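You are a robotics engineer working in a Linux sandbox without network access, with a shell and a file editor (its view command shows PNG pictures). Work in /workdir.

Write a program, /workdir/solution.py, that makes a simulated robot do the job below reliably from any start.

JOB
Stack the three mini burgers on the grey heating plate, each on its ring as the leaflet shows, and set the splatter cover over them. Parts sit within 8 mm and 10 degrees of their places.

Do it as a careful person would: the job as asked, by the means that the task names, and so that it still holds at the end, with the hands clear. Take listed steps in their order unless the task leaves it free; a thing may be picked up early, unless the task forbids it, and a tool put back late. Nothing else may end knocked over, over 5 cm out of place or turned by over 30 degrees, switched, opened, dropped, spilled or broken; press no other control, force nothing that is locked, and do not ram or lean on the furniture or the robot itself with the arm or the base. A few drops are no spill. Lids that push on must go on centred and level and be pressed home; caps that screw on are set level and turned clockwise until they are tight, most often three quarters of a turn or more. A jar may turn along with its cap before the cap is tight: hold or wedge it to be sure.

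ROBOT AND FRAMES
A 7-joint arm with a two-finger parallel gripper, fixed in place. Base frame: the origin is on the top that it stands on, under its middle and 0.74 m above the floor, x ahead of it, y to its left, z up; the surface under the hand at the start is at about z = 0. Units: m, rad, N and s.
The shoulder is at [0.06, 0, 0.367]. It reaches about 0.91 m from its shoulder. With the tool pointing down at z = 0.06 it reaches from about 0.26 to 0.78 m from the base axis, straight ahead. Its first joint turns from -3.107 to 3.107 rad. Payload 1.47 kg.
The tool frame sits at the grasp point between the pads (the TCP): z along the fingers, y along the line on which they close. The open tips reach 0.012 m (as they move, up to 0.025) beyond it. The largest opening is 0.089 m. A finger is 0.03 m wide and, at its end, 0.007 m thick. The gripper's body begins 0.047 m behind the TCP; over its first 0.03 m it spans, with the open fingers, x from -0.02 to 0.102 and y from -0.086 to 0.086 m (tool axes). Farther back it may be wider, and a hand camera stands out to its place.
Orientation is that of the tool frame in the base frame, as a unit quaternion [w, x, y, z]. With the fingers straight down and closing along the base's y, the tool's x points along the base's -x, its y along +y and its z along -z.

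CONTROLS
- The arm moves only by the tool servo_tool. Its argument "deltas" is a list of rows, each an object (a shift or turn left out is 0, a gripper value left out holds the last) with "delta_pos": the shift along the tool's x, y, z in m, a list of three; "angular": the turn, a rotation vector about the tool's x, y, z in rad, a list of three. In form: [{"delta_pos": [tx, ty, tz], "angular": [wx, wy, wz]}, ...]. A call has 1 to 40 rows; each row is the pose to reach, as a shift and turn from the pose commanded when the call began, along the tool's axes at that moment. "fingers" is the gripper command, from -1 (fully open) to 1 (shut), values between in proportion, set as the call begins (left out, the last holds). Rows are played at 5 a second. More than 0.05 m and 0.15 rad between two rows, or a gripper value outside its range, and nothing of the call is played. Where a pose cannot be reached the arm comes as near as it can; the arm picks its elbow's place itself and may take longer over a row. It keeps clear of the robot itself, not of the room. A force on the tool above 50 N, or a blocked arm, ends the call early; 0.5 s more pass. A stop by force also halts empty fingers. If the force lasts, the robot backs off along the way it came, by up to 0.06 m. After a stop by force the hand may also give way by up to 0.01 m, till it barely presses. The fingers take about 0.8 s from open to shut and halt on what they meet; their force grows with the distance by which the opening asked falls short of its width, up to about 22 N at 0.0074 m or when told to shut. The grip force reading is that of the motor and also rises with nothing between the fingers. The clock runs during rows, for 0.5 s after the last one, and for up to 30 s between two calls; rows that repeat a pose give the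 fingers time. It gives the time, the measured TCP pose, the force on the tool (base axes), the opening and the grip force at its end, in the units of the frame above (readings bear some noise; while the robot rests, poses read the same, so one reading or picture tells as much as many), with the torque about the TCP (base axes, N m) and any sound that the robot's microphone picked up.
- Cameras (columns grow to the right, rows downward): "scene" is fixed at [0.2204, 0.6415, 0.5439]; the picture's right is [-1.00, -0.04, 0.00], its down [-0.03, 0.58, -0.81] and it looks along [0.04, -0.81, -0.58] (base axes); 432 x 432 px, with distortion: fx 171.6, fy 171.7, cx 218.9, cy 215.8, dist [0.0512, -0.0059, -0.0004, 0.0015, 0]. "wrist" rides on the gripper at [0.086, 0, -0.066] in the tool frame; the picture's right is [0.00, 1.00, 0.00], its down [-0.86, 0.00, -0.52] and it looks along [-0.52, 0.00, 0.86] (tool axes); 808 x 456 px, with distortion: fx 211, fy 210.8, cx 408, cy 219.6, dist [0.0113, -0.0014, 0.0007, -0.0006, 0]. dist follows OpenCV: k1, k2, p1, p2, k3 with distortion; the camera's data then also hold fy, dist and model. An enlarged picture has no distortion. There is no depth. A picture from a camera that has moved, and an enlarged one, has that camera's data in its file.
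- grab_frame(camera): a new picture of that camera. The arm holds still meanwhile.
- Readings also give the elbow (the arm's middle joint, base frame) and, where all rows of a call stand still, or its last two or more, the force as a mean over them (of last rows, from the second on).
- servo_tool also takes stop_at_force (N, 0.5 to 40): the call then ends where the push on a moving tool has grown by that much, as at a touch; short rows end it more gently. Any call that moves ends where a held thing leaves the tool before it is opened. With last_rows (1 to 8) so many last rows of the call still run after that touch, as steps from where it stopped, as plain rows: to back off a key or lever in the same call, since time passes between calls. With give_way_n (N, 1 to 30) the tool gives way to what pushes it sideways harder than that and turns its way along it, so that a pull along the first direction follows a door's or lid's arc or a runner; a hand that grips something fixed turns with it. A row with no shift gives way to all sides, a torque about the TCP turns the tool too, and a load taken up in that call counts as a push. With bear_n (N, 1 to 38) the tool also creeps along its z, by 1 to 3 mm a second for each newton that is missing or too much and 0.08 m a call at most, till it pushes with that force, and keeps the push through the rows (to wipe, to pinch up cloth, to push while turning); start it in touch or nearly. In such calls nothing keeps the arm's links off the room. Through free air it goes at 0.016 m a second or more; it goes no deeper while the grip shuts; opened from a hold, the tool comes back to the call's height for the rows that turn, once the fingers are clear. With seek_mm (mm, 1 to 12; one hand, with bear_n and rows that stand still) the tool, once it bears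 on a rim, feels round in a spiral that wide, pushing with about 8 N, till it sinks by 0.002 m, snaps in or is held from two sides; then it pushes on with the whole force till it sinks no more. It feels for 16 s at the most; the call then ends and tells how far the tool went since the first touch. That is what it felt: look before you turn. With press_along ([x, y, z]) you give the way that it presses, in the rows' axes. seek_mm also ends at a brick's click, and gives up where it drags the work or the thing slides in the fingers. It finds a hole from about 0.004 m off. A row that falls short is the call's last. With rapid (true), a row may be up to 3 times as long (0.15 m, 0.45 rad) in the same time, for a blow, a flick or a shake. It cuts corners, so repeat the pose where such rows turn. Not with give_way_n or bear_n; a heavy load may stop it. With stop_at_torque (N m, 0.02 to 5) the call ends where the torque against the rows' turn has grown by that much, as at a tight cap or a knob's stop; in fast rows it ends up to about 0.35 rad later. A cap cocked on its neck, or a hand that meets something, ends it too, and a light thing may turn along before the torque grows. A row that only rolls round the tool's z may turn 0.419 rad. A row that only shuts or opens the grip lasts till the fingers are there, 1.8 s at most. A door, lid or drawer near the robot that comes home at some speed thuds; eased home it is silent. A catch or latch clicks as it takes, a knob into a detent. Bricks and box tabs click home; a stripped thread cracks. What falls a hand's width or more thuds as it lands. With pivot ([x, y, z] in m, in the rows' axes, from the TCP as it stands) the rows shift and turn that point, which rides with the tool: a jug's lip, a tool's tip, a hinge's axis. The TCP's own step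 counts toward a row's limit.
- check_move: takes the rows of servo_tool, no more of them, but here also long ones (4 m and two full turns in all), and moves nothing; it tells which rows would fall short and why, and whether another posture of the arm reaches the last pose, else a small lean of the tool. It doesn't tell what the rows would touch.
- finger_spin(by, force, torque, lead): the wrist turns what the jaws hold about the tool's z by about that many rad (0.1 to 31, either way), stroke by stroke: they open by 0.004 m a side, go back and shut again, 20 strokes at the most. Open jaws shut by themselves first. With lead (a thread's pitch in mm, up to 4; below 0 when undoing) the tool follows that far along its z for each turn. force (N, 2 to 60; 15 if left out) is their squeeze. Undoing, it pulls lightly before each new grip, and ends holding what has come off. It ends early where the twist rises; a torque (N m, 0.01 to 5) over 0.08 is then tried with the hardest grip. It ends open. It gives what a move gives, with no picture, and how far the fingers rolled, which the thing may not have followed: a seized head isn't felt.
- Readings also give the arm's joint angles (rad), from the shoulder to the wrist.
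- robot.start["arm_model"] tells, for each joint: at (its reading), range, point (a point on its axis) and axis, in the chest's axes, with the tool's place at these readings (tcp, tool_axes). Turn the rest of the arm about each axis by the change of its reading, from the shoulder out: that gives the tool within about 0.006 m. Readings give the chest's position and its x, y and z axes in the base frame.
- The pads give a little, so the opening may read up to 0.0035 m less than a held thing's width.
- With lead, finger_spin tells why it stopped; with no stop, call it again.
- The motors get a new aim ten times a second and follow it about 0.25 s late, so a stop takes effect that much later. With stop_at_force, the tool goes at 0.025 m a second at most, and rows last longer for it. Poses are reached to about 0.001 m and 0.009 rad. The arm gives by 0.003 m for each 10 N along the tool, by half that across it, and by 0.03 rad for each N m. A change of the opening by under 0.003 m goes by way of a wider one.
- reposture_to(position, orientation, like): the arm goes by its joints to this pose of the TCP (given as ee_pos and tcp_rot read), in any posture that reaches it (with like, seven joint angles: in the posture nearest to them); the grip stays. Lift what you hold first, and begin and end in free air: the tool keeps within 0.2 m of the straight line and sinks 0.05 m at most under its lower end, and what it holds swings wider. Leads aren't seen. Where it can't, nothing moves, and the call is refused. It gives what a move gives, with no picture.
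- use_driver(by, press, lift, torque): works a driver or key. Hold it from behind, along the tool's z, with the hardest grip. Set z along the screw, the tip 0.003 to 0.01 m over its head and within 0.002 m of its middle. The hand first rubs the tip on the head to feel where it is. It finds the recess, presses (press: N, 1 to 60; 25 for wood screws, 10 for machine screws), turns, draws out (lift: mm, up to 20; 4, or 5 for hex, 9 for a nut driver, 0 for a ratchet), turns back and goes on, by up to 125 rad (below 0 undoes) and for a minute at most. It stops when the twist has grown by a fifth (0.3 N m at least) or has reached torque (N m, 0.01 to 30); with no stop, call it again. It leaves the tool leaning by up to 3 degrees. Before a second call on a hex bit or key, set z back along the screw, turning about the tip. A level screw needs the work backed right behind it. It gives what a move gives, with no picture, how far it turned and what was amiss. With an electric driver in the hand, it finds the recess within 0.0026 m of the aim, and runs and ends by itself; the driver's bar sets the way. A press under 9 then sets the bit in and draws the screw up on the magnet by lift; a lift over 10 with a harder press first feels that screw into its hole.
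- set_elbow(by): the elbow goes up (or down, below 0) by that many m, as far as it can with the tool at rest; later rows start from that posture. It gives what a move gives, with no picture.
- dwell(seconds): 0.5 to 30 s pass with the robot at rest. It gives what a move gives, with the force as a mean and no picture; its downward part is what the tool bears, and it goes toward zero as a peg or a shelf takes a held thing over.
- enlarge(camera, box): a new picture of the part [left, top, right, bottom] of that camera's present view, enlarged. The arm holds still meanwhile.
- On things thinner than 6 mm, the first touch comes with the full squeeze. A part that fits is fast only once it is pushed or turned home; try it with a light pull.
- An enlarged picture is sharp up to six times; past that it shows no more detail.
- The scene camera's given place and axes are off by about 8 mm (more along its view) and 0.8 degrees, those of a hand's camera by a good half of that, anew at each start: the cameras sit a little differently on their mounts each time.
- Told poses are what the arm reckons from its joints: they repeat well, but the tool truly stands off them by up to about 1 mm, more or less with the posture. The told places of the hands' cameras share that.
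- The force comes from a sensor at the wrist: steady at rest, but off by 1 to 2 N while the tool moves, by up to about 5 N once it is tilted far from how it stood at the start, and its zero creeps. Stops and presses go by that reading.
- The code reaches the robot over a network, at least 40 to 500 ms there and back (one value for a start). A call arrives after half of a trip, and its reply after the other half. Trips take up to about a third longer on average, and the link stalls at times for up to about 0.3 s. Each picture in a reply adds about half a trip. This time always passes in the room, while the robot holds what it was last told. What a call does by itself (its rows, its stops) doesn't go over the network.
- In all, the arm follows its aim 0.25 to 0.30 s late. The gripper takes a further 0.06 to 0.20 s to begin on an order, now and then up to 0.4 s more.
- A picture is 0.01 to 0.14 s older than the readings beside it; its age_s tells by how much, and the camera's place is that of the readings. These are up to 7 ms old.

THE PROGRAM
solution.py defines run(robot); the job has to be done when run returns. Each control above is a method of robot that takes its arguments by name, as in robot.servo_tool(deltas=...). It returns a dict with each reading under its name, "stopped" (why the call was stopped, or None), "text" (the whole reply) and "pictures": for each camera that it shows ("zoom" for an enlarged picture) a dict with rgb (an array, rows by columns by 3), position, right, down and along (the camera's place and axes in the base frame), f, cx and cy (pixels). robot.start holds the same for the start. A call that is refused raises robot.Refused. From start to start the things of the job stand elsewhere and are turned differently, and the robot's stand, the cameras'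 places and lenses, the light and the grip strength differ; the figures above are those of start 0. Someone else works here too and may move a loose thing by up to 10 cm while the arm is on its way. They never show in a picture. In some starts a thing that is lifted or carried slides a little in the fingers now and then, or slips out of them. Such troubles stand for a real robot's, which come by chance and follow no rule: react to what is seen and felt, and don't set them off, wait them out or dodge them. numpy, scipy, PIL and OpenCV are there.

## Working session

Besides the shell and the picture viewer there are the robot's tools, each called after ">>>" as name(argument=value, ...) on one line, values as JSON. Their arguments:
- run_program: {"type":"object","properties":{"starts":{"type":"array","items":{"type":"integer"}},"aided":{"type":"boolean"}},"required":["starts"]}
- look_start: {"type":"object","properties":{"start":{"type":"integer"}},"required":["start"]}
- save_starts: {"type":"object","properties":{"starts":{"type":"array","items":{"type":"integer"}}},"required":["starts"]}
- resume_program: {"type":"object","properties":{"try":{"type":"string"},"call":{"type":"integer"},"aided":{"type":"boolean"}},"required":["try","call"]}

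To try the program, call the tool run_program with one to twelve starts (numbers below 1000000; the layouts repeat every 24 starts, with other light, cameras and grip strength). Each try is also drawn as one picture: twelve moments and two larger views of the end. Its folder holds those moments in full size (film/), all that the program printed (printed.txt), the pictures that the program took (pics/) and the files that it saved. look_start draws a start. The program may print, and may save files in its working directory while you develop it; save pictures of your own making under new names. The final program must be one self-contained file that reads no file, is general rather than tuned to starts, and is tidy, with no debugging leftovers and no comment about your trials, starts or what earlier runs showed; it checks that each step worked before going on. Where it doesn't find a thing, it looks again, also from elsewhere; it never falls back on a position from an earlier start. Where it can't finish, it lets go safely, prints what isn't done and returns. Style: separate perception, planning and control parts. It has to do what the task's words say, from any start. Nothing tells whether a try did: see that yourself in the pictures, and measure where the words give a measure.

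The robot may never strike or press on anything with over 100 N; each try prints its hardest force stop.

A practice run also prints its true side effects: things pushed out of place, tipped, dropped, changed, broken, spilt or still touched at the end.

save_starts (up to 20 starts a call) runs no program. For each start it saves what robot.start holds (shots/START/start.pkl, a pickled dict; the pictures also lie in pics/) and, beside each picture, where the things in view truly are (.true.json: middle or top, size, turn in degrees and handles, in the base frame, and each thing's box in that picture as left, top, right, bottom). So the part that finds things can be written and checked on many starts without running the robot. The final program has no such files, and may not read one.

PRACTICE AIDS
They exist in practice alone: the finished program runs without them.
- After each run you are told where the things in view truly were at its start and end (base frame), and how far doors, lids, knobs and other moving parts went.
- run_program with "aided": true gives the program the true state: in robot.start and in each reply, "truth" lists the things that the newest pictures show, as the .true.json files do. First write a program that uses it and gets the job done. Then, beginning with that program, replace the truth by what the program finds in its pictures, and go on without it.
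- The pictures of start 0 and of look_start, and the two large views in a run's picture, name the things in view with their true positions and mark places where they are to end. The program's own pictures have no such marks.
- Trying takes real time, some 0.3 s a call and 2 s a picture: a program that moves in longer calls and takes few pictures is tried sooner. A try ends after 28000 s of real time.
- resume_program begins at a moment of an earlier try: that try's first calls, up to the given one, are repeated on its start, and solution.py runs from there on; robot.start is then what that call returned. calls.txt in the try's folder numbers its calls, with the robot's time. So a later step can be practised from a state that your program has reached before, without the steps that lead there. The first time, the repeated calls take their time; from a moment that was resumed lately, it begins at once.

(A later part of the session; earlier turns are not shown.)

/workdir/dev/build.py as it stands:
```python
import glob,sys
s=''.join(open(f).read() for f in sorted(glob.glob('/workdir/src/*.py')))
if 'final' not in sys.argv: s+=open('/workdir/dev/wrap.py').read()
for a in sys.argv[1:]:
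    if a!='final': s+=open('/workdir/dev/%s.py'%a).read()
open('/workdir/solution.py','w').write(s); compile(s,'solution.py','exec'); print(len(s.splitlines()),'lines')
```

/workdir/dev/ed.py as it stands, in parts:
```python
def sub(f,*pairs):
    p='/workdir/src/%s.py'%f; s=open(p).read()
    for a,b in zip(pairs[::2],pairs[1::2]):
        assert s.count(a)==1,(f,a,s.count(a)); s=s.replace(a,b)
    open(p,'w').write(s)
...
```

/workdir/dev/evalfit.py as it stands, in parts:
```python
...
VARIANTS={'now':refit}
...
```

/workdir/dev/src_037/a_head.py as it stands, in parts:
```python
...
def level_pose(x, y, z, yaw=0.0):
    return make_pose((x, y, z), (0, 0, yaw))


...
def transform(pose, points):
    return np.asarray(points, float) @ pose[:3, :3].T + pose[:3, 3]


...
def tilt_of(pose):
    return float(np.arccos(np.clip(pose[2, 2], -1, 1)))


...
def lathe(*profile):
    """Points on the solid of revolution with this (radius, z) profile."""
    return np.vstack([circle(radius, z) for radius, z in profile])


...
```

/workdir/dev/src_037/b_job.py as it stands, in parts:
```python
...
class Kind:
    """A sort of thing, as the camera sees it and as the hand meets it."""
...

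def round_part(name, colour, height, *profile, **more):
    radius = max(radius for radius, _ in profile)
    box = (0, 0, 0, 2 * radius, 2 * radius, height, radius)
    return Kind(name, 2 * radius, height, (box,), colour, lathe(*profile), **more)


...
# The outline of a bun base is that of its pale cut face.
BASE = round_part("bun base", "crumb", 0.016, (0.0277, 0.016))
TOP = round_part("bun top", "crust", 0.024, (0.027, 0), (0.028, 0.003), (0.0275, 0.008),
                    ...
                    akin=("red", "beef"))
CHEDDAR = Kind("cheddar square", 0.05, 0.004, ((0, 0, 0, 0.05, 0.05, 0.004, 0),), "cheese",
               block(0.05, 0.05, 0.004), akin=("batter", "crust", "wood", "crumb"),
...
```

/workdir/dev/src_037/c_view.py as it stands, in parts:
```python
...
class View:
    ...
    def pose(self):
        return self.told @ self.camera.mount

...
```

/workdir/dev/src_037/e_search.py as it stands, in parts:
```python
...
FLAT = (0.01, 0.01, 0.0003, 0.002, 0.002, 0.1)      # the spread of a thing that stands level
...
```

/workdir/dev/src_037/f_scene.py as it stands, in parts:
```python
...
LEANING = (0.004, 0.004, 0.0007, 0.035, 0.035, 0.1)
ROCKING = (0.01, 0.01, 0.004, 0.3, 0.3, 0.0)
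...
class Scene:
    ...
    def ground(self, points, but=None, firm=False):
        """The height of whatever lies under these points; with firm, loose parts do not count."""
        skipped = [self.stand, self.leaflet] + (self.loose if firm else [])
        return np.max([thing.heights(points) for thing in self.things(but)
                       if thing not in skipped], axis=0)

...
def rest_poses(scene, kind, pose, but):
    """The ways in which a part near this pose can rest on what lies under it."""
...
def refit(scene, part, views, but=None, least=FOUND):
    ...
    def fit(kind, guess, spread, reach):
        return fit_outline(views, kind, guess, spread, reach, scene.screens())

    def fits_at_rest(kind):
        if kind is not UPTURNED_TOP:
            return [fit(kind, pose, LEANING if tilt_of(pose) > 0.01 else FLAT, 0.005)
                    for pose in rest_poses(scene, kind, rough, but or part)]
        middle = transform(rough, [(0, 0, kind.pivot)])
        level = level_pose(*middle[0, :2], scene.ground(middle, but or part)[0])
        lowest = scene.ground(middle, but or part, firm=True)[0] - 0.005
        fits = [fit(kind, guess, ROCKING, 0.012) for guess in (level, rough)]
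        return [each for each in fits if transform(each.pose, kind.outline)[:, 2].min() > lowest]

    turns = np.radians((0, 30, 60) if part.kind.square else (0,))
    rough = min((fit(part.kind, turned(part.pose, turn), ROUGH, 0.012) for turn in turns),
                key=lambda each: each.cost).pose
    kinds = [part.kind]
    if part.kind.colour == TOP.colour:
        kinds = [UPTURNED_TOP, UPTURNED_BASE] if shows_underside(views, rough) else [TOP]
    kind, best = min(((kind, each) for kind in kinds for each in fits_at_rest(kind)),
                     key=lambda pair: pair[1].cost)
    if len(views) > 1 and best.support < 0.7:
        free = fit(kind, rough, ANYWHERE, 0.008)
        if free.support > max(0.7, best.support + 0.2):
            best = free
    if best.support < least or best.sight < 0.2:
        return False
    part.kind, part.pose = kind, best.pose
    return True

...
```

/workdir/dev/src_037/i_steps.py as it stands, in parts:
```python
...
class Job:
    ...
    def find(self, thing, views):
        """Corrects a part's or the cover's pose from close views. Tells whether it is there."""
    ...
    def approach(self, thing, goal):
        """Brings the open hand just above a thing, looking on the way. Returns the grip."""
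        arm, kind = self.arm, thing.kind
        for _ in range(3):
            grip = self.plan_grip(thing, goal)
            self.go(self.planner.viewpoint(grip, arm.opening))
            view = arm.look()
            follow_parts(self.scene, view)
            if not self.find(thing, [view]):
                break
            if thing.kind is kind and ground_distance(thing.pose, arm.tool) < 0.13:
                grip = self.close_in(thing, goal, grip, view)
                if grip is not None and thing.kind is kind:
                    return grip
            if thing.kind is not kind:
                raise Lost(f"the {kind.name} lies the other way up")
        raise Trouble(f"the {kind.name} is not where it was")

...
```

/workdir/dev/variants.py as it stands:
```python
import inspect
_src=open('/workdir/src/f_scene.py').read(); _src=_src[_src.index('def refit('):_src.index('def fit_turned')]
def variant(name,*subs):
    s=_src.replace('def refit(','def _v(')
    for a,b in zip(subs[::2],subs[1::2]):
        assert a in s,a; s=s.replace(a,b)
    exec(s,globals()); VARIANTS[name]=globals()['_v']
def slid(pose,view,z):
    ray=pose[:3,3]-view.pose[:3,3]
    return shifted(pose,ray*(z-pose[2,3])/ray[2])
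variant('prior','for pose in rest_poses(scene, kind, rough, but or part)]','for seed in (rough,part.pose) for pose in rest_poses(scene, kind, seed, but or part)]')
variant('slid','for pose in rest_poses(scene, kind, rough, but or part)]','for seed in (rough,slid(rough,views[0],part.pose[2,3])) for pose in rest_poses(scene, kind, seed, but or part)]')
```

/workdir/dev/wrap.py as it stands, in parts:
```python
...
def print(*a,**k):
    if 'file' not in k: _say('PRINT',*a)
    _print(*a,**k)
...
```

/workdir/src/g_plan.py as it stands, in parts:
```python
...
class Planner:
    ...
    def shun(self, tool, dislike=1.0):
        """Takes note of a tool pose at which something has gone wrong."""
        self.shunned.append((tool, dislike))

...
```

```bash
cd /workdir && python - <<'E'
exec(open('/workdir/dev/ed.py').read())
s=open('src/b_job.py').read()
i=s.index('def round_part'); j=s.index('CHEDDAR = Kind')
print(s[i:i+200])
new='''def round_part(name, colour, width, height, *profile, **more):
    """A part whose outline is given by (radius, height) pairs, as pictures show it."""
    box = (0, 0, 0, width, width, height, width / 2)
    return Kind(name, width, height, (box,), colour, lathe(*profile), **more)


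# The squeezes would come to about 5 N on a hard thing, so they cannot dent a soft one.
# The outline of a bun base is that of its pale cut face.
BASE = round_part("bun base", "crumb", 0.0554, 0.016, (0.0273, 0.016))
TOP = round_part("bun top", "crust", 0.056, 0.024, (0.027, 0), (0.028, 0.003), (0.0275, 0.008),
                 (0.025, 0.013), (0.021, 0.0175), (0.015, 0.0212), (0.007, 0.0235),
                 akin=("breading", "batter", "wood"))
# Upside down, both halves of a bun show a plain crust. The top then rocks on its dome.
UPTURNED_BASE = round_part("upturned bun base", TOP.colour, TOP.width, BASE.height, (0.027, 0),
                           (0.028, 0.005), (0.0275, 0.011), (0.024, 0.016), akin=TOP.akin,
                           upright=BASE)
UPTURNED_TOP = Kind("upturned bun top", TOP.width, TOP.height, TOP.boxes, TOP.colour,
                    TOP.outline * (1, 1, -1) + (0, 0, TOP.height), TOP.akin, pivot=0.021,
                    upright=TOP)
PATTY = round_part("patty", "beef", 0.056, 0.012, (0.027, 0), (0.028, 0.006), (0.027, 0.012))
CHICKEN = round_part("chicken fillet", "breading", 0.055, 0.015,
                     (0.0265, 0), (0.0275, 0.0075), (0.0265, 0.015), akin=("crust",))
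ONION = round_part("onion ring", "batter", 0.054, 0.012, (0.022, 0), (0.0255, 0.002),
                   (0.027, 0.006), (0.0255, 0.010), (0.022, 0.012), squeeze=0.003)
TOMATO = round_part("tomato slice", "tomato", 0.053, 0.009, (0.0255, 0), (0.0255, 0.009),
                    akin=("red", "beef"))
'''
new=new.replace('(0.0273, 0.016)','(0.0277, 0.016)')
open('src/b_job.py','w').write(s[:i]+new+s[j:])
E
grep -n "round_part" src/*.py | grep -v b_job; grep -n "round_part" src/b_job.py
```

```text
def round_part(name, colour, height, *profile, **more):
    radius = max(radius for radius, _ in profile)
    box = (0, 0, 0, 2 * radius, 2 * radius, height, radius)
    return Kind(name, 2 * radius, 
59:def round_part(name, colour, width, height, *profile, **more):
67:BASE = round_part("bun base", "crumb", 0.0554, 0.016, (0.0277, 0.016))
68:TOP = round_part("bun top", "crust", 0.056, 0.024, (0.027, 0), (0.028, 0.003), (0.0275, 0.008),
72:UPTURNED_BASE = round_part("upturned bun base", TOP.colour, TOP.width, BASE.height, (0.027, 0),
78:PATTY = round_part("patty", "beef", 0.056, 0.012, (0.027, 0), (0.028, 0.006), (0.027, 0.012))
79:CHICKEN = round_part("chicken fillet", "breading", 0.055, 0.015,
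81:ONION = round_part("onion ring", "batter", 0.054, 0.012, (0.022, 0), (0.0255, 0.002),
83:TOMATO = round_part("tomato slice", "tomato", 0.053, 0.009, (0.0255, 0), (0.0255, 0.009),
107:KNOB = round_part("knob", "red", 0.022, (0.012, 0), (0.012, 0.019), (0.0105, 0.0215),
```

```bash
cd /workdir && python - <<'E'
exec(open('/workdir/dev/ed.py').read())
sub('b_job','KNOB = round_part("knob", "red", 0.022, (0.012, 0)','KNOB = round_part("knob", "red", 0.024, 0.022, (0.012, 0)')
E
sed -n 105,110p src/b_job.py; cat >> dev/variants.py <<'E'
del VARIANTS['prior']
variant('slid if weak','''    if len(views) > 1 and best.support < 0.7:''','''    if best.support < 0.7:
        rough0=rough; rough=slid(rough,views[0],part.pose[2,3])
        best=min([best]+fits_at_rest(kind),key=lambda e:e.cost); rough=rough0
    if len(views) > 1 and best.support < 0.7:''')
E
time OMP_NUM_THREADS=1 timeout 575 python dev/evalfit.py 040_ 039_ 038_ 037_ 035_ | cut -c1-200
```

```text
KNOB_FOOT = 0.080
TO_KNOB = make_pose((0, 0, KNOB_FOOT))
KNOB = round_part("knob", "red", 0.024, 0.022, (0.012, 0), (0.012, 0.019), (0.0105, 0.0215),
                  akin=("tomato", "beef"))
COVER = Kind("splatter cover", KNOB.width, KNOB_FOOT + KNOB.height,
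             ((0, 0, 0, 0.272, 0.094, KNOB_FOOT, 0.014),
now n 2979 fail 4 xy mean 0.99 p95 2.13 >3mm 28 >5mm 2 z>3mm 16 t 0.07
slid n 2979 fail 4 xy mean 0.99 p95 2.13 >3mm 29 >5mm 1 z>3mm 18 t 0.10
slid if weak n 2979 fail 4 xy mean 0.99 p95 2.13 >3mm 28 >5mm 2 z>3mm 17 t 0.07
040_start405 175 patty 0 0.002 [(True, 5.1, 0.1), (True, 5.0, 0.1), (True, 5.1, 0.1)]
039_start396 65 bun base 0 0.006 [(True, 6.1, 0.4), (True, 6.1, 0.4), (True, 6.1, 0.4)]
038_start377 268 tomato slice 0 0.006 [(True, 1.4, 5.5), (True, 0.4, 0.6), (True, 1.4, 5.5)]
038_start377 271 tomato slice 0 0.006 [(True, 1.3, 4.5), (True, 1.3, 4.4), (True, 1.3, 4.5)]
038_start377 285 tomato slice 0 0.006 [(True, 1.4, 5.0), (True, 1.4, 5.0), (True, 1.4, 5.0)]
035_start341 46 bun top 0 0.002 [(True, 1.1, 3.9), (True, 1.1, 4.1), (True, 1.1, 3.9)]
035_start345 283 bun top 0 0.002 [(True, 2.6, 4.2), (True, 2.6, 4.2), (True, 2.6, 4.2)]
035_start347 434 bun top 0 0.002 [(False, 2.0, 0.0), (False, 2.0, 0.0), (False, 2.0, 0.0)]
035_start347 437 bun top 0 0.006 [(False, 6.0, 0.0), (False, 6.0, 0.0), (False, 6.0, 0.0)]
035_start347 439 bun top 0 0.002 [(False, 2.0, 0.0), (False, 2.0, 0.0), (False, 2.0, 0.0)]
035_start347 442 bun top 0 0.006 [(False, 6.0, 0.0), (False, 6.0, 0.0), (False, 6.0, 0.0)]
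real	6m32.696s
user	12m43.493s
sys	0m9.840s
```

```bash
cd /workdir && python - <<'E'
exec(open('/workdir/dev/ed.py').read())
sub('f_scene',
"""    def fits_at_rest(kind):
        if kind is not UPTURNED_TOP:
            return [fit(kind, pose, LEANING if tilt_of(pose) > 0.01 else FLAT, 0.005)
                    for pose in rest_poses(scene, kind, rough, but or part)]
        middle = transform(rough, [(0, 0, kind.pivot)])
        level = level_pose(*middle[0, :2], scene.ground(middle, but or part)[0])
        lowest = scene.ground(middle, but or part, firm=True)[0] - 0.005
        fits = [fit(kind, guess, ROCKING, 0.012) for guess in (level, rough)]
""","""    def fits_at_rest(kind, near):
        if kind is not UPTURNED_TOP:
            return [fit(kind, pose, LEANING if tilt_of(pose) > 0.01 else FLAT, 0.005)
                    for pose in rest_poses(scene, kind, near, but or part)]
        middle = transform(near, [(0, 0, kind.pivot)])
        level = level_pose(*middle[0, :2], scene.ground(middle, but or part)[0])
        lowest = scene.ground(middle, but or part, firm=True)[0] - 0.005
        fits = [fit(kind, guess, ROCKING, 0.012) for guess in (level, near)]
""",
"""for each in fits_at_rest(kind)),
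                     key=lambda pair: pair[1].cost)
""","""for each in fits_at_rest(kind, rough)),
                     key=lambda pair: pair[1].cost)
    if best.support < least:    # The rough fit may have drifted along the line of sight.
        best = min([best] + fits_at_rest(kind, part.pose), key=lambda each: each.cost)
""")
sub('i_steps',
"""            if not self.find(thing, [view]):
                break
            if thing.kind is kind and""","""            if not self.find(thing, [view]):
                self.planner.shun(grip)
                break
            if thing.kind is kind and""")
E
grep -n "refit(" src/*.py; sed -n '/^def read_parts/,/^def rest_poses/p' src/f_scene.py
```

```text
src/f_scene.py:170:                    and refit(scene, part, best_views(scene, views, part)) \
src/f_scene.py:184:        if not refit(scene, seen, [view], but=alike[0], least=0.65):
src/f_scene.py:263:def refit(scene, part, views, but=None, least=FOUND):
src/i_steps.py:167:            if refit(scene, top, nearest, but=stack[-1]):
src/i_steps.py:198:            return refit(self.scene, thing, views)
def read_parts(scene, views):
    """Lists the loose parts. Tells whether all that the burgers still need are among them."""
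    def lacking():
        return needed - Counter(part.kind.upright or part.kind for part in scene.loose)

    needed = Counter(kind for recipe, stack in zip(RECIPES, scene.stacks)
                     for kind in recipe[len(stack):])
    scene.loose = []
    # Gloss may hide a part's colour in most views, so each view is searched by itself as well.
    searches = [(views, z) for z in (0.018, 0.045, 0.075)] + [([view], 0.012) for view in views]
    for searched, z in searches:
        for part in sight_parts(scene, searched, z) if lacking() else ():
            # A base that lies upside down has the colour of a top.
            sought = part.kind in lacking() or part.kind is TOP and BASE in lacking()
            if sought and not scene.knows(part) \
                    and refit(scene, part, best_views(scene, views, part)) \
                    and not scene.knows(part):
                scene.loose.append(part)
    return not lacking()


def follow_parts(scene, view):
    """Takes note of loose parts that a view shows at a new place."""
    for seen in sight_parts(scene, [view]):
        alike = sorted((part for part in scene.loose if part.kind.colour == seen.kind.colour),
                       key=lambda part: ground_distance(part.pose, seen.pose))
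        if not alike or ground_distance(seen.pose, view.tool) > 0.25 \
                or ground_distance(alike[0].pose, seen.pose) < 0.008:
            continue
        if not refit(scene, seen, [view], but=alike[0], least=0.65):
            continue
        for part in alike:
            distance = ground_distance(part.pose, seen.pose)
            if distance < 0.02 or distance < 0.2 and is_gone(scene, part, view):
                part.kind, part.pose = seen.kind, seen.pose
                break


def is_gone(scene, part, view):
    """Whether a view shows a part's place without the part's colours."""
    points = transform(part.pose, circle(0.019, part.kind.height * 0.8))
    pixels = view.project(points)[0][None]
    shown = view.shows(pixels, screens=scene.screens())
    shares = view.shares_of(view.colours_at(pixels))
    return shown.mean() > 0.3 and share_of(shares, part.kind.colour)[shown].mean() < 0.3


def has_moved(scene, goal, view, load):
    """Whether a view past a load shows that the burger or the plate under a goal has moved."""
    if not scene.plate.heights(goal[None, :3, 3])[0]:
        return False
    below, place, limit, screens = scene.plate, scene.plate.pose, 0.012, scene.screens()
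    if load.thing.kind is not COVER:
        screens.append(transform(view.tool @ load.pose, body_points(load.thing.kind)))
        for stack in filter(None, scene.stacks):
            if ground_distance(stack[-1].pose, goal) < 0.02:
                below, place, limit = stack[-1], goal, MOST_OFFSET
    fit = fit_outline([view], below.kind, below.pose, FLAT, 0.008, screens)
    shift, turn = ground_distance(fit.pose, place), difference(fit.pose, below.pose)[1]
    return fit.sight > 0.3 and (fit.support < 0.3 or shift > limit or turn > 0.15)


def best_views(scene, views, thing, count=3):
    """The views that show a thing whole and from nearest above."""
    def quality(view):
        rim = view.project(transform(thing.pose, circle(0.03, 0.01)))[0]
        ray = view.pose[:3, 3] - thing.pose[:3, 3]
        return view.shows(rim[None], screens=scene.screens()).mean() ** 4 * ray[2] / (ray @ ray)

    return sorted(views, key=quality, reverse=True)[:count]


def rest_poses(scene, kind, pose, but):
```

```bash
cd /workdir && awk 'length>100 {print FILENAME": "FNR}' src/*.py; python dev/build.py
```

```text
2227 lines
```

>>> run_program(starts=[399,408,409,411,412,413,414,415,416,417,418,419], aided=true)

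```text
start 399: the program ran to its end; ended at 586 s after 362 calls; force stops 0; side effects: none; picture: runs/041_start399/film.png
truly, at the start (base frame, m): heating plate middle [0.282, 0.141, 0.007], turned -96.0 degrees; mini bun base middle [0.175, 0.562, 0.018], turned 151.0 degrees; mini patty middle [0.575, -0.187, 0.006], turned -135.0 degrees; cheddar square middle [0.414, -0.258, 0.02], turned -90.0 degrees; tomato slice middle [0.269, -0.157, 0.015], turned -19.0 degrees; mini bun top middle [0.469, 0.588, 0.012], turned 173.0 degrees; mini bun base middle [0.097, 0.416, 0.018], turned -41.0 degrees; mini patty middle [0.431, -0.4, 0.006], turned -112.0 degrees; cheddar square middle [0.414, -0.17, 0.02], turned -90.0 degrees; mini patty middle [0.233, -0.37, 0.006], turned 86.0 degrees; mini bun top middle [0.388, 0.552, 0.012], turned -173.0 degrees; mini bun base middle [0.192, 0.401, 0.018], turned 18.0 degrees; chicken fillet middle [0.328, -0.082, 0.018], turned -90.0 degrees; onion ring middle [0.084, -0.216, 0.006], turned 4.0 degrees; cheddar square middle [0.414, -0.082, 0.02], turned -90.0 degrees; mini bun top middle [0.452, 0.467, 0.012], turned 175.0 degrees
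truly, at the end (base frame, m): heating plate middle [0.282, 0.141, 0.007], turned -96.0 degrees; mini bun base middle [0.273, 0.055, 0.014], turned 117.0 degrees; mini patty middle [0.281, 0.141, 0.028], turned -96.0 degrees; cheddar square middle [0.274, 0.056, 0.051], turned -3.0 degrees; mini bun top middle [0.273, 0.057, 0.065], turned 62.0 degrees; mini bun base middle [0.282, 0.141, 0.014], turned -106.0 degrees; mini patty middle [0.282, 0.141, 0.044], turned -27.0 degrees; cheddar square middle [0.29, 0.228, 0.036], turned 84.0 degrees; mini patty middle [0.29, 0.226, 0.028], turned -160.0 degrees; mini bun top middle [0.281, 0.141, 0.062], turned 136.0 degrees; mini bun base middle [0.291, 0.227, 0.014], turned -17.0 degrees; chicken fillet middle [0.273, 0.056, 0.029], turned -51.0 degrees; cheddar square middle [0.283, 0.141, 0.036], turned -5.0 degrees; mini bun top middle [0.291, 0.227, 0.059], turned -175.0 degrees; splatter cover middle [0.282, 0.14, 0.057], turned -96.0 degrees; leaflet middle [0.666, 0.182, 0.133], turned -89.0 degrees
Done: the three burgers are stacked and covered.

start 408: the program ran to its end; ended at 695 s after 383 calls; force stops 0; side effects: none; picture: runs/041_start408/film.png
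truly, at the start (base frame, m): heating plate middle [0.273, -0.2, 0.007], turned -90.0 degrees; mini bun base middle [0.201, 0.058, 0.018], turned -53.0 degrees; mini patty middle [0.234, -0.513, 0.016], turned -97.0 degrees; cheddar square middle [0.414, -0.608, 0.02], turned -90.0 degrees; tomato slice middle [0.435, -0.699, 0.005], turned -73.0 degrees; mini bun top middle [0.406, 0.161, 0.017], turned 80.0 degrees; mini bun base middle [0.524, 0.268, 0.008], turned 62.0 degrees; mini patty middle [0.558, -0.449, 0.006], turned 68.0 degrees; cheddar square middle [0.414, -0.52, 0.02], turned -90.0 degrees; mini patty middle [0.276, -0.401, 0.016], turned -161.0 degrees; mini bun top middle [0.433, 0.026, 0.012], turned 93.0 degrees; mini bun base middle [0.185, 0.306, 0.015], turned 153.0 degrees; chicken fillet middle [0.178, -0.3, 0.008], turned -145.0 degrees; onion ring middle [0.32, -0.683, 0.006], turned -179.0 degrees; cheddar square middle [0.414, -0.432, 0.02], turned -90.0 degrees; mini bun top middle [0.292, 0.02, 0.02], turned 167.0 degrees
truly, at the end (base frame, m): heating plate middle [0.273, -0.2, 0.007], turned -90.0 degrees; mini bun base middle [0.273, -0.115, 0.014], turned -175.0 degrees; mini patty middle [0.272, -0.114, 0.028], turned -67.0 degrees; cheddar square middle [0.273, -0.286, 0.051], turned -88.0 degrees; mini bun top middle [0.273, -0.286, 0.065], turned 35.0 degrees; mini bun base middle [0.275, -0.287, 0.014], turned -11.0 degrees; mini patty middle [0.273, -0.2, 0.044], turned 68.0 degrees; cheddar square middle [0.275, -0.115, 0.036], turned 1.0 degrees; mini patty middle [0.273, -0.2, 0.028], turned -116.0 degrees; mini bun top middle [0.273, -0.201, 0.062], turned 48.0 degrees; mini bun base middle [0.273, -0.201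, 0.014], turned 122.0 degrees; chicken fillet middle [0.276, -0.289, 0.029], turned 154.0 degrees; cheddar square middle [0.273, -0.2, 0.036], turned -89.0 degrees; mini bun top middle [0.274, -0.115, 0.059], turned 75.0 degrees; splatter cover middle [0.274, -0.202, 0.057], turned -90.0 degrees; leaflet middle [0.643, -0.142, 0.133], turned -94.0 degrees
Done: the three burgers are stacked and covered.

start 409: the program ran to its end; ended at 570 s after 405 calls; force stops 0; side effects: none; picture: runs/041_start409/film.png
truly, at the start (base frame, m): heating plate middle [0.273, -0.2, 0.007], turned -90.0 degrees; mini bun base middle [0.311, 0.203, 0.018], turned 98.0 degrees; mini patty middle [0.591, -0.572, 0.006], turned -68.0 degrees; cheddar square middle [0.414, -0.608, 0.02], turned -90.0 degrees; tomato slice middle [0.301, -0.557, 0.015], turned -101.0 degrees; mini bun top middle [0.344, -0.001, 0.022], turned 135.0 degrees; mini bun base middle [0.475, 0.008, 0.008], turned -3.0 degrees; mini patty middle [0.245, -0.474, 0.016], turned -170.0 degrees; cheddar square middle [0.414, -0.52, 0.02], turned -90.0 degrees; mini patty middle [0.345, -0.737, 0.006], turned -101.0 degrees; mini bun top middle [0.44, 0.097, 0.012], turned -157.0 degrees; mini bun base middle [0.327, 0.336, 0.008], turned 24.0 degrees; chicken fillet middle [0.282, -0.197, 0.014], turned 6.0 degrees; onion ring middle [0.217, -0.391, 0.016], turned 173.0 degrees; cheddar square middle [0.414, -0.432, 0.02], turned -90.0 degrees; mini bun top middle [0.417, 0.197, 0.019], turned 22.0 degrees
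truly, at the end (base frame, m): heating plate middle [0.273, -0.2, 0.007], turned -90.0 degrees; mini bun base middle [0.273, -0.2, 0.014], turned 11.0 degrees; mini patty middle [0.272, -0.114, 0.028], turned -38.0 degrees; cheddar square middle [0.272, -0.287, 0.051], turned -91.0 degrees; mini bun top middle [0.272, -0.115, 0.059], turned 90.0 degrees; mini bun base middle [0.274, -0.114, 0.014], turned 42.0 degrees; mini patty middle [0.273, -0.199, 0.028], turned -128.0 degrees; cheddar square middle [0.274, -0.114, 0.036], turned -3.0 degrees; mini patty middle [0.273, -0.2, 0.044], turned 160.0 degrees; mini bun top middle [0.273, -0.201, 0.062], turned 144.0 degrees; mini bun base middle [0.273, -0.287, 0.014], turned -80.0 degrees; chicken fillet middle [0.274, -0.287, 0.029], turned -11.0 degrees; cheddar square middle [0.273, -0.202, 0.036], turned -90.0 degrees; mini bun top middle [0.274, -0.287, 0.065], turned -39.0 degrees; splatter cover middle [0.273, -0.201, 0.057], turned -90.0 degrees; leaflet middle [0.626, -0.267, 0.133], turned -86.0 degrees
Trouble: the patty is not in the hand.
Done: the three burgers are stacked and covered.

start 411: the program ran to its end; ended at 682 s after 442 calls; force stops 0; side effects: none; picture: runs/041_start411/film.png
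truly, at the start (base frame, m): heating plate middle [0.275, 0.061, 0.007], turned -94.0 degrees; mini bun base middle [0.234, 0.286, 0.018], turned -90.0 degrees; mini patty middle [0.442, -0.446, 0.006], turned 70.0 degrees; cheddar square middle [0.414, -0.358, 0.02], turned -90.0 degrees; tomato slice middle [0.531, -0.373, 0.005], turned 64.0 degrees; mini bun top middle [0.467, 0.299, 0.012], turned -132.0 degrees; mini bun base middle [0.557, 0.425, 0.008], turned -82.0 degrees; mini patty middle [0.061, -0.27, 0.006], turned -156.0 degrees; cheddar square middle [0.414, -0.27, 0.02], turned -90.0 degrees; mini patty middle [0.191, -0.182, 0.014], turned 128.0 degrees; mini bun top middle [0.266, 0.061, 0.018], turned -79.0 degrees; mini bun base middle [0.241, 0.572, 0.008], turned 127.0 degrees; chicken fillet middle [0.55, -0.166, 0.008], turned -124.0 degrees; onion ring middle [0.316, -0.299, 0.016], turned 39.0 degrees; cheddar square middle [0.414, -0.182, 0.02], turned -90.0 degrees; mini bun top middle [0.362, 0.585, 0.012], turned 21.0 degrees
truly, at the end (base frame, m): heating plate middle [0.275, 0.061, 0.007], turned -94.0 degrees; mini bun base middle [0.28, 0.148, 0.014], turned -122.0 degrees; mini patty middle [0.274, 0.062, 0.044], turned 141.0 degrees; mini bun top middle [0.274, 0.063, 0.062], turned -61.0 degrees; mini bun base middle [0.278, 0.064, 0.014], turned -57.0 degrees; mini patty middle [0.28, 0.148, 0.028], turned -39.0 degrees; cheddar square middle [0.28, 0.148, 0.036], turned -4.0 degrees; mini patty middle [0.277, 0.062, 0.028], turned -171.0 degrees; mini bun top middle [0.281, 0.147, 0.059], turned -67.0 degrees; mini bun base middle [0.27, -0.025, 0.014], turned 55.0 degrees; chicken fillet middle [0.27, -0.024,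 0.029], turned -66.0 degrees; cheddar square middle [0.274, 0.062, 0.036], turned -6.0 degrees; mini bun top middle [0.27, -0.023, 0.065], turned -134.0 degrees; splatter cover middle [0.276, 0.064, 0.057], turned -94.0 degrees; leaflet middle [0.645, 0.109, 0.133], turned -90.0 degrees; bun board middle [0.308, 0.37, 0.005], turned -90.0 degrees
Trouble: the splatter cover has been moved.
Trouble: the bun base is not in the hand.
Done: the three burgers are stacked and covered.

start 412: the program ran to its end; ended at 618 s after 373 calls; force stops 0; side effects: none; picture: runs/041_start412/film.png
truly, at the start (base frame, m): heating plate middle [0.289, -0.061, 0.007], turned -89.0 degrees; mini bun base middle [0.52, 0.214, 0.008], turned 59.0 degrees; mini patty middle [0.127, -0.238, 0.006], turned -171.0 degrees; cheddar square middle [0.414, -0.458, 0.02], turned -90.0 degrees; tomato slice middle [0.247, -0.501, 0.015], turned -96.0 degrees; mini bun top middle [0.428, 0.128, 0.012], turned -1.0 degrees; mini bun base middle [0.211, 0.452, 0.008], turned 77.0 degrees; mini patty middle [0.268, -0.042, 0.012], turned -62.0 degrees; cheddar square middle [0.414, -0.37, 0.02], turned -90.0 degrees; mini patty middle [0.353, -0.575, 0.006], turned 116.0 degrees; mini bun top middle [0.137, 0.298, 0.022], turned 133.0 degrees; mini bun base middle [0.351, 0.141, 0.008], turned -176.0 degrees; chicken fillet middle [0.491, -0.341, 0.008], turned -25.0 degrees; onion ring middle [0.208, -0.418, 0.016], turned -38.0 degrees; cheddar square middle [0.414, -0.282, 0.02], turned -90.0 degrees; mini bun top middle [0.295, 0.41, 0.02], turned 121.0 degrees
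truly, at the end (base frame, m): heating plate middle [0.289, -0.061, 0.007], turned -89.0 degrees; mini bun base middle [0.289, -0.062, 0.014], turned 30.0 degrees; mini patty middle [0.289, -0.062, 0.028], turned -95.0 degrees; cheddar square middle [0.293, -0.148, 0.051], turned 0.0 degrees; mini bun top middle [0.287, 0.024, 0.059], turned -29.0 degrees; mini bun base middle [0.291, -0.149, 0.014], turned -11.0 degrees; mini patty middle [0.287, 0.024, 0.028], turned -62.0 degrees; cheddar square middle [0.287, 0.025, 0.036], turned 1.0 degrees; mini patty middle [0.289, -0.061, 0.044], turned 162.0 degrees; mini bun top middle [0.29, -0.062, 0.062], turned 29.0 degrees; mini bun base middle [0.288, 0.024, 0.014], turned 156.0 degrees; chicken fillet middle [0.292, -0.148, 0.029], turned -70.0 degrees; cheddar square middle [0.29, -0.062, 0.036], turned 4.0 degrees; mini bun top middle [0.291, -0.147, 0.065], turned 20.0 degrees; splatter cover middle [0.289, -0.062, 0.057], turned 91.0 degrees; leaflet middle [0.656, -0.082, 0.133], turned -88.0 degrees
Done: the three burgers are stacked and covered.

start 413: the program ran to its end; ended at 557 s after 395 calls; force stops 0; side effects: none; picture: runs/041_start413/film.png
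truly, at the start (base frame, m): heating plate middle [0.276, -0.246, 0.007], turned -95.0 degrees; mini bun base middle [0.234, 0.028, 0.018], turned -13.0 degrees; mini patty middle [0.125, -0.608, 0.006], turned -173.0 degrees; cheddar square middle [0.414, -0.658, 0.02], turned -90.0 degrees; tomato slice middle [0.089, -0.514, 0.005], turned -165.0 degrees; mini bun top middle [0.3, -0.186, 0.018], turned 73.0 degrees; mini bun base middle [0.424, 0.219, 0.018], turned 163.0 degrees; mini patty middle [0.332, -0.572, 0.016], turned -123.0 degrees; cheddar square middle [0.414, -0.57, 0.02], turned -90.0 degrees; mini patty middle [0.318, -0.677, 0.016], turned -167.0 degrees; mini bun top middle [0.401, 0.076, 0.022], turned -99.0 degrees; mini bun base middle [0.473, -0.014, 0.008], turned 38.0 degrees; chicken fillet middle [0.244, -0.332, 0.016], turned -5.0 degrees; onion ring middle [0.519, -0.532, 0.006], turned -139.0 degrees; cheddar square middle [0.414, -0.482, 0.02], turned -90.0 degrees; mini bun top middle [0.346, 0.254, 0.018], turned 23.0 degrees
truly, at the end (base frame, m): heating plate middle [0.276, -0.246, 0.007], turned -95.0 degrees; mini bun base middle [0.284, -0.161, 0.014], turned -78.0 degrees; mini patty middle [0.283, -0.16, 0.028], turned -117.0 degrees; cheddar square middle [0.268, -0.331, 0.051], turned -5.0 degrees; tomato slice middle [0.283, -0.16, 0.042], turned -111.0 degrees; mini bun top middle [0.276, -0.246, 0.062], turned 70.0 degrees; mini patty middle [0.276, -0.246, 0.028], turned -112.0 degrees; cheddar square middle [0.284, -0.161, 0.036], turned -5.0 degrees; mini patty middle [0.276, -0.245, 0.044], turned 159.0 degrees; mini bun top middle [0.283, -0.16, 0.059], turned -149.0 degrees; mini bun base middle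 [0.276, -0.247, 0.014], turned -58.0 degrees; chicken fillet middle [0.269, -0.332, 0.029], turned -72.0 degrees; cheddar square middle [0.277, -0.247, 0.036], turned -2.0 degrees; mini bun top middle [0.269, -0.331, 0.065], turned -99.0 degrees; splatter cover middle [0.276, -0.247, 0.057], turned -95.0 degrees; leaflet middle [0.655, -0.231, 0.133], turned -91.0 degrees
Done: the three burgers are stacked and covered.

start 414: the program ran to its end; ended at 668 s after 426 calls; force stops 0; side effects: none; picture: runs/041_start414/film.png
truly, at the start (base frame, m): heating plate middle [0.254, -0.143, 0.007], turned -93.0 degrees; mini bun base middle [0.276, -0.228, 0.016], turned 15.0 degrees; mini patty middle [0.32, -0.693, 0.006], turned 75.0 degrees; cheddar square middle [0.414, -0.558, 0.02], turned -90.0 degrees; tomato slice middle [0.231, -0.586, 0.015], turned 87.0 degrees; mini bun top middle [0.222, 0.078, 0.021], turned 25.0 degrees; mini bun base middle [0.421, 0.128, 0.008], turned 138.0 degrees; mini patty middle [0.501, -0.441, 0.006], turned 166.0 degrees; cheddar square middle [0.414, -0.47, 0.02], turned -90.0 degrees; mini patty middle [0.199, -0.344, 0.016], turned 65.0 degrees; mini bun top middle [0.271, -0.049, 0.018], turned -93.0 degrees; mini bun base middle [0.236, 0.232, 0.018], turned 150.0 degrees; chicken fillet middle [0.563, -0.347, 0.008], turned -168.0 degrees; onion ring middle [0.193, -0.461, 0.015], turned 31.0 degrees; cheddar square middle [0.414, -0.382, 0.02], turned -90.0 degrees; mini bun top middle [0.327, 0.282, 0.022], turned 170.0 degrees
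truly, at the end (base frame, m): heating plate middle [0.254, -0.143, 0.007], turned -93.0 degrees; mini bun base middle [0.249, -0.229, 0.014], turned -34.0 degrees; mini patty middle [0.254, -0.143, 0.044], turned -152.0 degrees; cheddar square middle [0.25, -0.23, 0.051], turned 0.0 degrees; mini bun top middle [0.259, -0.057, 0.059], turned -94.0 degrees; mini bun base middle [0.257, -0.057, 0.014], turned 60.0 degrees; mini patty middle [0.258, -0.058, 0.028], turned 179.0 degrees; mini patty middle [0.253, -0.143, 0.028], turned 77.0 degrees; mini bun top middle [0.25, -0.229, 0.065], turned -154.0 degrees; mini bun base middle [0.255, -0.145, 0.014], turned 43.0 degrees; chicken fillet middle [0.25, -0.23, 0.029], turned -155.0 degrees; onion ring middle [0.25, -0.229, 0.043], turned -32.0 degrees; cheddar square middle [0.254, -0.143, 0.036], turned -6.0 degrees; mini bun top middle [0.254, -0.145, 0.062], turned 78.0 degrees; splatter cover middle [0.255, -0.144, 0.057], turned -93.0 degrees; leaflet middle [0.615, -0.063, 0.133], turned -98.0 degrees
Done: the three burgers are stacked and covered.

start 415: the program ran to its end; ended at 539 s after 364 calls; force stops 0; side effects: none; picture: runs/041_start415/film.png
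truly, at the start (base frame, m): heating plate middle [0.328, 0.113, 0.007], turned 146.0 degrees; mini bun base middle [0.306, 0.254, 0.008], turned 30.0 degrees; mini patty middle [0.681, -0.298, 0.006], turned -67.0 degrees; cheddar square middle [0.687, -0.102, 0.02], turned -45.0 degrees; tomato slice middle [0.752, 0.017, 0.005], turned -56.0 degrees; mini bun top middle [0.297, 0.417, 0.012], turned 134.0 degrees; mini bun base middle [0.028, 0.313, 0.018], turned -44.0 degrees; mini patty middle [0.569, -0.276, 0.016], turned -48.0 degrees; cheddar square middle [0.625, -0.039, 0.02], turned -45.0 degrees; mini patty middle [0.276, -0.009, 0.006], turned 8.0 degrees; mini bun top middle [0.29, 0.151, 0.018], turned 135.0 degrees; mini bun base middle [-0.042, 0.465, 0.008], turned 36.0 degrees; chicken fillet middle [0.391, -0.07, 0.015], turned 148.0 degrees; onion ring middle [0.601, -0.191, 0.016], turned 38.0 degrees; cheddar square middle [0.563, 0.023, 0.02], turned -45.0 degrees; mini bun top middle [0.19, 0.464, 0.012], turned -139.0 degrees
truly, at the end (base frame, m): heating plate middle [0.328, 0.113, 0.007], turned 146.0 degrees; mini bun base middle [0.257, 0.163, 0.014], turned -3.0 degrees; mini patty middle [0.327, 0.113, 0.044], turned -10.0 degrees; mini bun top middle [0.258, 0.163, 0.065], turned 175.0 degrees; mini bun base middle [0.328, 0.114, 0.014], turned -108.0 degrees; mini patty middle [0.398, 0.065, 0.028], turned -8.0 degrees; cheddar square middle [0.328, 0.114, 0.036], turned 52.0 degrees; mini patty middle [0.328, 0.114, 0.028], turned 49.0 degrees; mini bun top middle [0.399, 0.065, 0.059], turned 85.0 degrees; mini bun base middle [0.399, 0.065, 0.014], turned -58.0 degrees; chicken fillet middle [0.257, 0.163, 0.029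], turned -132.0 degrees; cheddar square middle [0.399, 0.065, 0.036], turned 59.0 degrees; mini bun top middle [0.328, 0.113, 0.062], turned 171.0 degrees; splatter cover middle [0.328, 0.113, 0.057], turned 145.0 degrees; leaflet middle [0.577, 0.366, 0.133], turned -45.0 degrees; fillings board middle [0.564, -0.1, 0.009], turned -45.0 degrees
Done: the three burgers are stacked and covered.

start 416: the program ran to its end; ended at 658 s after 414 calls; force stops 0; side effects: none; picture: runs/041_start416/film.png
truly, at the start (base frame, m): heating plate middle [0.311, -0.204, 0.007], turned -89.0 degrees; mini bun base middle [0.264, 0.004, 0.018], turned 175.0 degrees; mini patty middle [0.216, -0.67, 0.012], turned 71.0 degrees; cheddar square middle [0.414, -0.608, 0.02], turned -90.0 degrees; tomato slice middle [0.528, -0.509, 0.005], turned 67.0 degrees; mini bun top middle [0.317, -0.219, 0.018], turned 144.0 degrees; mini bun base middle [0.55, 0.218, 0.008], turned -104.0 degrees; mini patty middle [0.178, -0.514, 0.012], turned 117.0 degrees; cheddar square middle [0.414, -0.52, 0.02], turned -90.0 degrees; mini patty middle [0.173, -0.277, 0.006], turned -34.0 degrees; mini bun top middle [0.432, 0.126, 0.012], turned -47.0 degrees; mini bun base middle [0.222, 0.137, 0.018], turned -174.0 degrees; chicken fillet middle [0.487, -0.708, 0.008], turned -168.0 degrees; onion ring middle [0.321, -0.556, 0.016], turned 47.0 degrees; cheddar square middle [0.414, -0.432, 0.02], turned -90.0 degrees; mini bun top middle [0.261, 0.257, 0.022], turned -69.0 degrees
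truly, at the end (base frame, m): heating plate middle [0.311, -0.206, 0.007], turned -89.0 degrees; mini bun base middle [0.31, -0.122, 0.014], turned 115.0 degrees; mini patty middle [0.311, -0.207, 0.044], turned 116.0 degrees; cheddar square middle [0.313, -0.292, 0.051], turned -86.0 degrees; tomato slice middle [0.309, -0.121, 0.042], turned 83.0 degrees; mini bun top middle [0.313, -0.293, 0.065], turned 125.0 degrees; mini bun base middle [0.313, -0.293, 0.014], turned -178.0 degrees; mini patty middle [0.309, -0.12, 0.028], turned 164.0 degrees; cheddar square middle [0.31, -0.12, 0.036], turned 1.0 degrees; mini patty middle [0.311, -0.207, 0.028], turned -3.0 degrees; mini bun top middle [0.309, -0.12, 0.059], turned -76.0 degrees; mini bun base middle [0.31, -0.207, 0.014], turned 83.0 degrees; chicken fillet middle [0.312, -0.292, 0.029], turned -152.0 degrees; cheddar square middle [0.312, -0.207, 0.036], turned 1.0 degrees; mini bun top middle [0.311, -0.206, 0.062], turned 144.0 degrees; splatter cover middle [0.31, -0.208, 0.057], turned 91.0 degrees
Trouble: the bun top is not in the hand.
Done: the three burgers are stacked and covered.

start 417: the program ran to its end; ended at 708 s after 461 calls; force stops 0; side effects: none; picture: runs/041_start417/film.png
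truly, at the start (base frame, m): heating plate middle [0.291, -0.2, 0.007], turned -86.0 degrees; mini bun base middle [0.262, 0.097, 0.018], turned 89.0 degrees; mini patty middle [0.248, -0.521, 0.016], turned 134.0 degrees; cheddar square middle [0.414, -0.608, 0.02], turned -90.0 degrees; tomato slice middle [0.184, -0.644, 0.011], turned -177.0 degrees; mini bun top middle [0.297, -0.107, 0.018], turned 45.0 degrees; mini bun base middle [0.466, 0.016, 0.008], turned 1.0 degrees; mini patty middle [0.115, -0.166, 0.006], turned -32.0 degrees; cheddar square middle [0.414, -0.52, 0.02], turned -90.0 degrees; mini patty middle [0.09, -0.47, 0.006], turned 154.0 degrees; mini bun top middle [0.453, 0.128, 0.012], turned -105.0 degrees; mini bun base middle [0.205, 0.281, 0.018], turned -147.0 degrees; chicken fillet middle [0.278, -0.661, 0.016], turned -131.0 degrees; onion ring middle [0.537, -0.605, 0.006], turned -20.0 degrees; cheddar square middle [0.414, -0.432, 0.02], turned -90.0 degrees; mini bun top middle [0.297, 0.196, 0.022], turned -62.0 degrees
truly, at the end (base frame, m): heating plate middle [0.217, -0.187, 0.007], turned -85.0 degrees; mini bun base middle [0.225, -0.272, 0.014], turned -27.0 degrees; mini patty middle [0.216, -0.187, 0.044], turned 154.0 degrees; cheddar square middle [0.224, -0.272, 0.051], turned -89.0 degrees; tomato slice middle [0.21, -0.101, 0.042], turned 144.0 degrees; mini bun top middle [0.21, -0.101, 0.059], turned 78.0 degrees; mini bun base middle [0.211, -0.101, 0.014], turned -70.0 degrees; mini patty middle [0.218, -0.185, 0.028], turned 153.0 degrees; cheddar square middle [0.21, -0.102, 0.036], turned -86.0 degrees; mini patty middle [0.211, -0.101, 0.028], turned -157.0 degrees; mini bun top middle [0.224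, -0.272, 0.065], turned -176.0 degrees; mini bun base middle [0.217, -0.188, 0.014], turned 67.0 degrees; chicken fillet middle [0.222, -0.272, 0.029], turned -78.0 degrees; cheddar square middle [0.216, -0.187, 0.036], turned -83.0 degrees; mini bun top middle [0.217, -0.187, 0.062], turned -134.0 degrees; splatter cover middle [0.217, -0.189, 0.057], turned -86.0 degrees
Trouble: the bun base is not where it was set down.
Trouble: the plate or a burger is not where it was.
Setting down failed: the plate or a burger is not where it was.
Done: the three burgers are stacked and covered.

start 418: the program ran to its end; ended at 670 s after 413 calls; force stops 0; side effects: none; picture: runs/041_start418/film.png
truly, at the start (base frame, m): heating plate middle [0.292, -0.255, 0.007], turned -90.0 degrees; mini bun base middle [0.503, -0.022, 0.008], turned 179.0 degrees; mini patty middle [0.252, -0.748, 0.014], turned -171.0 degrees; cheddar square middle [0.432, -0.68, 0.02], turned -86.0 degrees; tomato slice middle [0.529, -0.461, 0.005], turned 175.0 degrees; mini bun top middle [0.24, 0.002, 0.022], turned 22.0 degrees; mini bun base middle [0.343, -0.002, 0.018], turned 171.0 degrees; mini patty middle [0.186, -0.49, 0.012], turned 168.0 degrees; cheddar square middle [0.426, -0.592, 0.02], turned -86.0 degrees; mini patty middle [0.292, -0.144, 0.013], turned 180.0 degrees; mini bun top middle [0.402, 0.122, 0.019], turned -157.0 degrees; mini bun base middle [0.277, 0.28, 0.008], turned 99.0 degrees; chicken fillet middle [0.138, -0.293, 0.008], turned 117.0 degrees; onion ring middle [0.079, -0.614, 0.006], turned 72.0 degrees; cheddar square middle [0.42, -0.505, 0.02], turned -86.0 degrees; mini bun top middle [0.38, 0.21, 0.022], turned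 17.0 degrees
truly, at the end (base frame, m): heating plate middle [0.292, -0.255, 0.007], turned -90.0 degrees; mini bun base middle [0.292, -0.256, 0.014], turned 133.0 degrees; mini patty middle [0.29, -0.255, 0.044], turned -173.0 degrees; cheddar square middle [0.292, -0.342, 0.051], turned 178.0 degrees; mini bun top middle [0.292, -0.17, 0.059], turned -11.0 degrees; mini bun base middle [0.291, -0.168, 0.014], turned 141.0 degrees; mini patty middle [0.289, -0.17, 0.028], turned -171.0 degrees; cheddar square middle [0.292, -0.17, 0.036], turned 0.0 degrees; mini patty middle [0.291, -0.254, 0.028], turned -121.0 degrees; mini bun top middle [0.291, -0.255, 0.062], turned 171.0 degrees; chicken fillet middle [0.292, -0.342, 0.029], turned 131.0 degrees; cheddar square middle [0.292, -0.255, 0.036], turned 0.0 degrees; mini bun top middle [0.29, -0.34, 0.065], turned -75.0 degrees; splatter cover middle [0.293, -0.256, 0.057], turned -90.0 degrees; leaflet middle [0.673, -0.263, 0.133], turned -90.0 degrees; fillings board middle [0.34, -0.598, 0.009], turned -86.0 degrees
Trouble: the patty is not in the hand.
Trouble: the cheddar square is not in the hand.
Done: the three burgers are stacked and covered.

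start 419: the program ran to its end; ended at 612 s after 399 calls; force stops 0; side effects: none; picture: runs/041_start419/film.png
truly, at the start (base frame, m): heating plate middle [0.291, 0.065, 0.007], turned -43.0 degrees; mini bun base middle [0.165, 0.224, 0.018], turned 130.0 degrees; mini patty middle [0.339, -0.009, 0.012], turned 44.0 degrees; cheddar square middle [0.687, -0.102, 0.02], turned -45.0 degrees; tomato slice middle [0.783, 0.01, 0.005], turned 85.0 degrees; mini bun top middle [0.286, 0.354, 0.012], turned 9.0 degrees; mini bun base middle [0.005, 0.249, 0.018], turned 5.0 degrees; mini patty middle [0.676, -0.261, 0.006], turned -104.0 degrees; cheddar square middle [0.625, -0.039, 0.02], turned -45.0 degrees; mini patty middle [0.282, 0.068, 0.012], turned -61.0 degrees; mini bun top middle [0.07, 0.569, 0.012], turned -154.0 degrees; mini bun base middle [-0.046, 0.46, 0.008], turned -4.0 degrees; chicken fillet middle [0.287, -0.112, 0.008], turned 54.0 degrees; onion ring middle [0.45, -0.298, 0.006], turned 112.0 degrees; cheddar square middle [0.563, 0.023, 0.02], turned -45.0 degrees; mini bun top middle [0.214, 0.434, 0.012], turned 110.0 degrees
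truly, at the end (base frame, m): heating plate middle [0.291, 0.065, 0.007], turned -43.0 degrees; mini bun base middle [0.229, 0.123, 0.014], turned 72.0 degrees; mini patty middle [0.228, 0.123, 0.028], turned 32.0 degrees; cheddar square middle [0.355, 0.006, 0.051], turned -43.0 degrees; tomato slice middle [0.228, 0.123, 0.042], turned 74.0 degrees; mini bun top middle [0.228, 0.123, 0.059], turned -62.0 degrees; mini bun base middle [0.292, 0.065, 0.014], turned -83.0 degrees; mini patty middle [0.292, 0.065, 0.044], turned -117.0 degrees; cheddar square middle [0.229, 0.124, 0.036], turned 48.0 degrees; mini patty middle [0.291, 0.065, 0.028], turned -55.0 degrees; mini bun top middle [0.355, 0.007, 0.065], turned 118.0 degrees; mini bun base middle [0.356, 0.007, 0.014], turned -106.0 degrees; chicken fillet middle [0.354, 0.007, 0.029], turned 86.0 degrees; onion ring middle [0.354, 0.007, 0.043], turned 159.0 degrees; cheddar square middle [0.293, 0.066, 0.036], turned 48.0 degrees; mini bun top middle [0.292, 0.065, 0.062], turned 67.0 degrees
Done: the three burgers are stacked and covered.
```

```bash
cd /workdir; cp -r src dev/src_041; grep -n "SURVEY\|PRINT\|STOP\|place True" runs/041_start417/dev.txt | cut -c1-170 | head -12; python dev/build.py final; python - <<'E'
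import ast,re,collections
s=open('/workdir/solution.py').read(); t=ast.parse(s)
names=collections.Counter(n.id for n in ast.walk(t) if isinstance(n,ast.Name) and isinstance(n.ctx,ast.Load))
attrs=collections.Counter(n.attr for n in ast.walk(t) if isinstance(n,ast.Attribute) and isinstance(n.ctx,ast.Load))
for n in ast.walk(t):
    if isinstance(n,(ast.FunctionDef,ast.ClassDef)) and not names[n.name] and not attrs[n.name] and not n.name.startswith('__'): print('unused def',n.name)
    if isinstance(n,ast.Name) and isinstance(n.ctx,ast.Store) and not names[n.id] and not attrs[n.id] and n.id!='_': print('unused name',n.id,n.lineno)
    if isinstance(n,ast.Attribute) and isinstance(n.ctx,ast.Store) and not attrs[n.attr]: print('unused attr',n.attr,n.lineno)
    if isinstance(n,(ast.Import,ast.ImportFrom)):
        for a in n.names:
            if not names[(a.asname or a.name).split('.')[0]]: print('unused import',a.name)
    if isinstance(n,ast.FunctionDef):
        used={x.id for x in ast.walk(n) if isinstance(x,ast.Name)}
        for a in n.args.args:
            if a.arg not in used and a.arg!='self': print('unused arg',n.name,a.arg)
print(len(s.splitlines()), max(map(len,s.splitlines())))
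print([l for l in s.splitlines() if re.search(r'truth|open\(|pickle|trial|debug|TODO|\brun [0-9]|start [0-9]|earlier run|sleep',l)])
E
sed -n 1,40p solution.py
```

```text
1:  39.5 SURVEY 15 plate at [ 0.2902 -0.1991  0.0065] tilt 0 ERR [-0.8  0.9 -0.5] true tilt 0 yawerr -0.4 mount [-0.0002 -0.0003 -0.0046] [-0.0068  0.0019  0.0019]
8:  64.3 #36 STOP servo_tool stopped in row 1: the held thing left the tool; the commanded pose is now the measured one None [-0.1, -0.1, -0.4]
17:  95.6 #57 STOP servo_tool stopped in row 1: the held thing left the tool; the commanded pose is now the measured one None [0.3, 0.0, 0.2]
21: 102.9 #63 STOP servo_tool stopped in row 7: the force on the tool changed by as much as was asked; the commanded pose now lies on the row's line, as far along as the 
25: 106.0 PRINT Trouble: the bun base is not where it was set down.
32: 123.7 #78 STOP servo_tool stopped in row 1: the held thing left the tool; the commanded pose is now the measured one None [0.2, -0.1, -0.2]
34: 126.9 place True heating plate [4.7 6.3] turn 0.015 sup 0.03 sight 0.68
35: 126.9 PRINT Trouble: the plate or a burger is not where it was.
37: 131.3 place True heating plate [-2.1  4.9] turn 0.001 sup 0.06 sight 0.75
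38: 131.3 PRINT Setting down failed: the plate or a burger is not where it was.
40: 138.0 #90 STOP servo_tool stopped in row 5: the force on the tool changed by as much as was asked; the commanded pose now lies on the row's line, as far along as the 
43: 170.2 SURVEY 15 plate at [ 0.2168 -0.1862  0.0065] tilt 0 ERR [-0.2  0.8 -0.5] true tilt 0 yawerr -0.4 mount [-0.0002 -0.0003 -0.0046] [-0.0068  0.0019  0.0019]
2147 lines
unused def run
2147 100
[]
"""Stacks three mini burgers on the heating plate and sets the splatter cover over them.

The file has five parts: the job's data, perception, planning, control and the
job's steps. Poses are 4 x 4 matrices in the base frame. A thing's own frame
has its origin in the middle of its underside and z up. Units: m, rad, N.
"""
import itertools
from collections import Counter
from contextlib import suppress
from dataclasses import dataclass
from functools import cached_property, lru_cache

import cv2
import numpy as np
from scipy.optimize import least_squares
from scipy.spatial.transform import Rotation


class Trouble(Exception):
    """A step did not work."""


class Lost(Trouble):
    """A thing has got away, but should lie near where it was last known."""


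class Refusal(Trouble):
    """The robot did not take an order."""


class Bump(Trouble):
    """The arm has run into something."""


# =============================================================================
# Geometry
# =============================================================================

def make_pose(position=(0, 0, 0), turn=(0, 0, 0)):
    """The pose with this position and rotation vector."""
```

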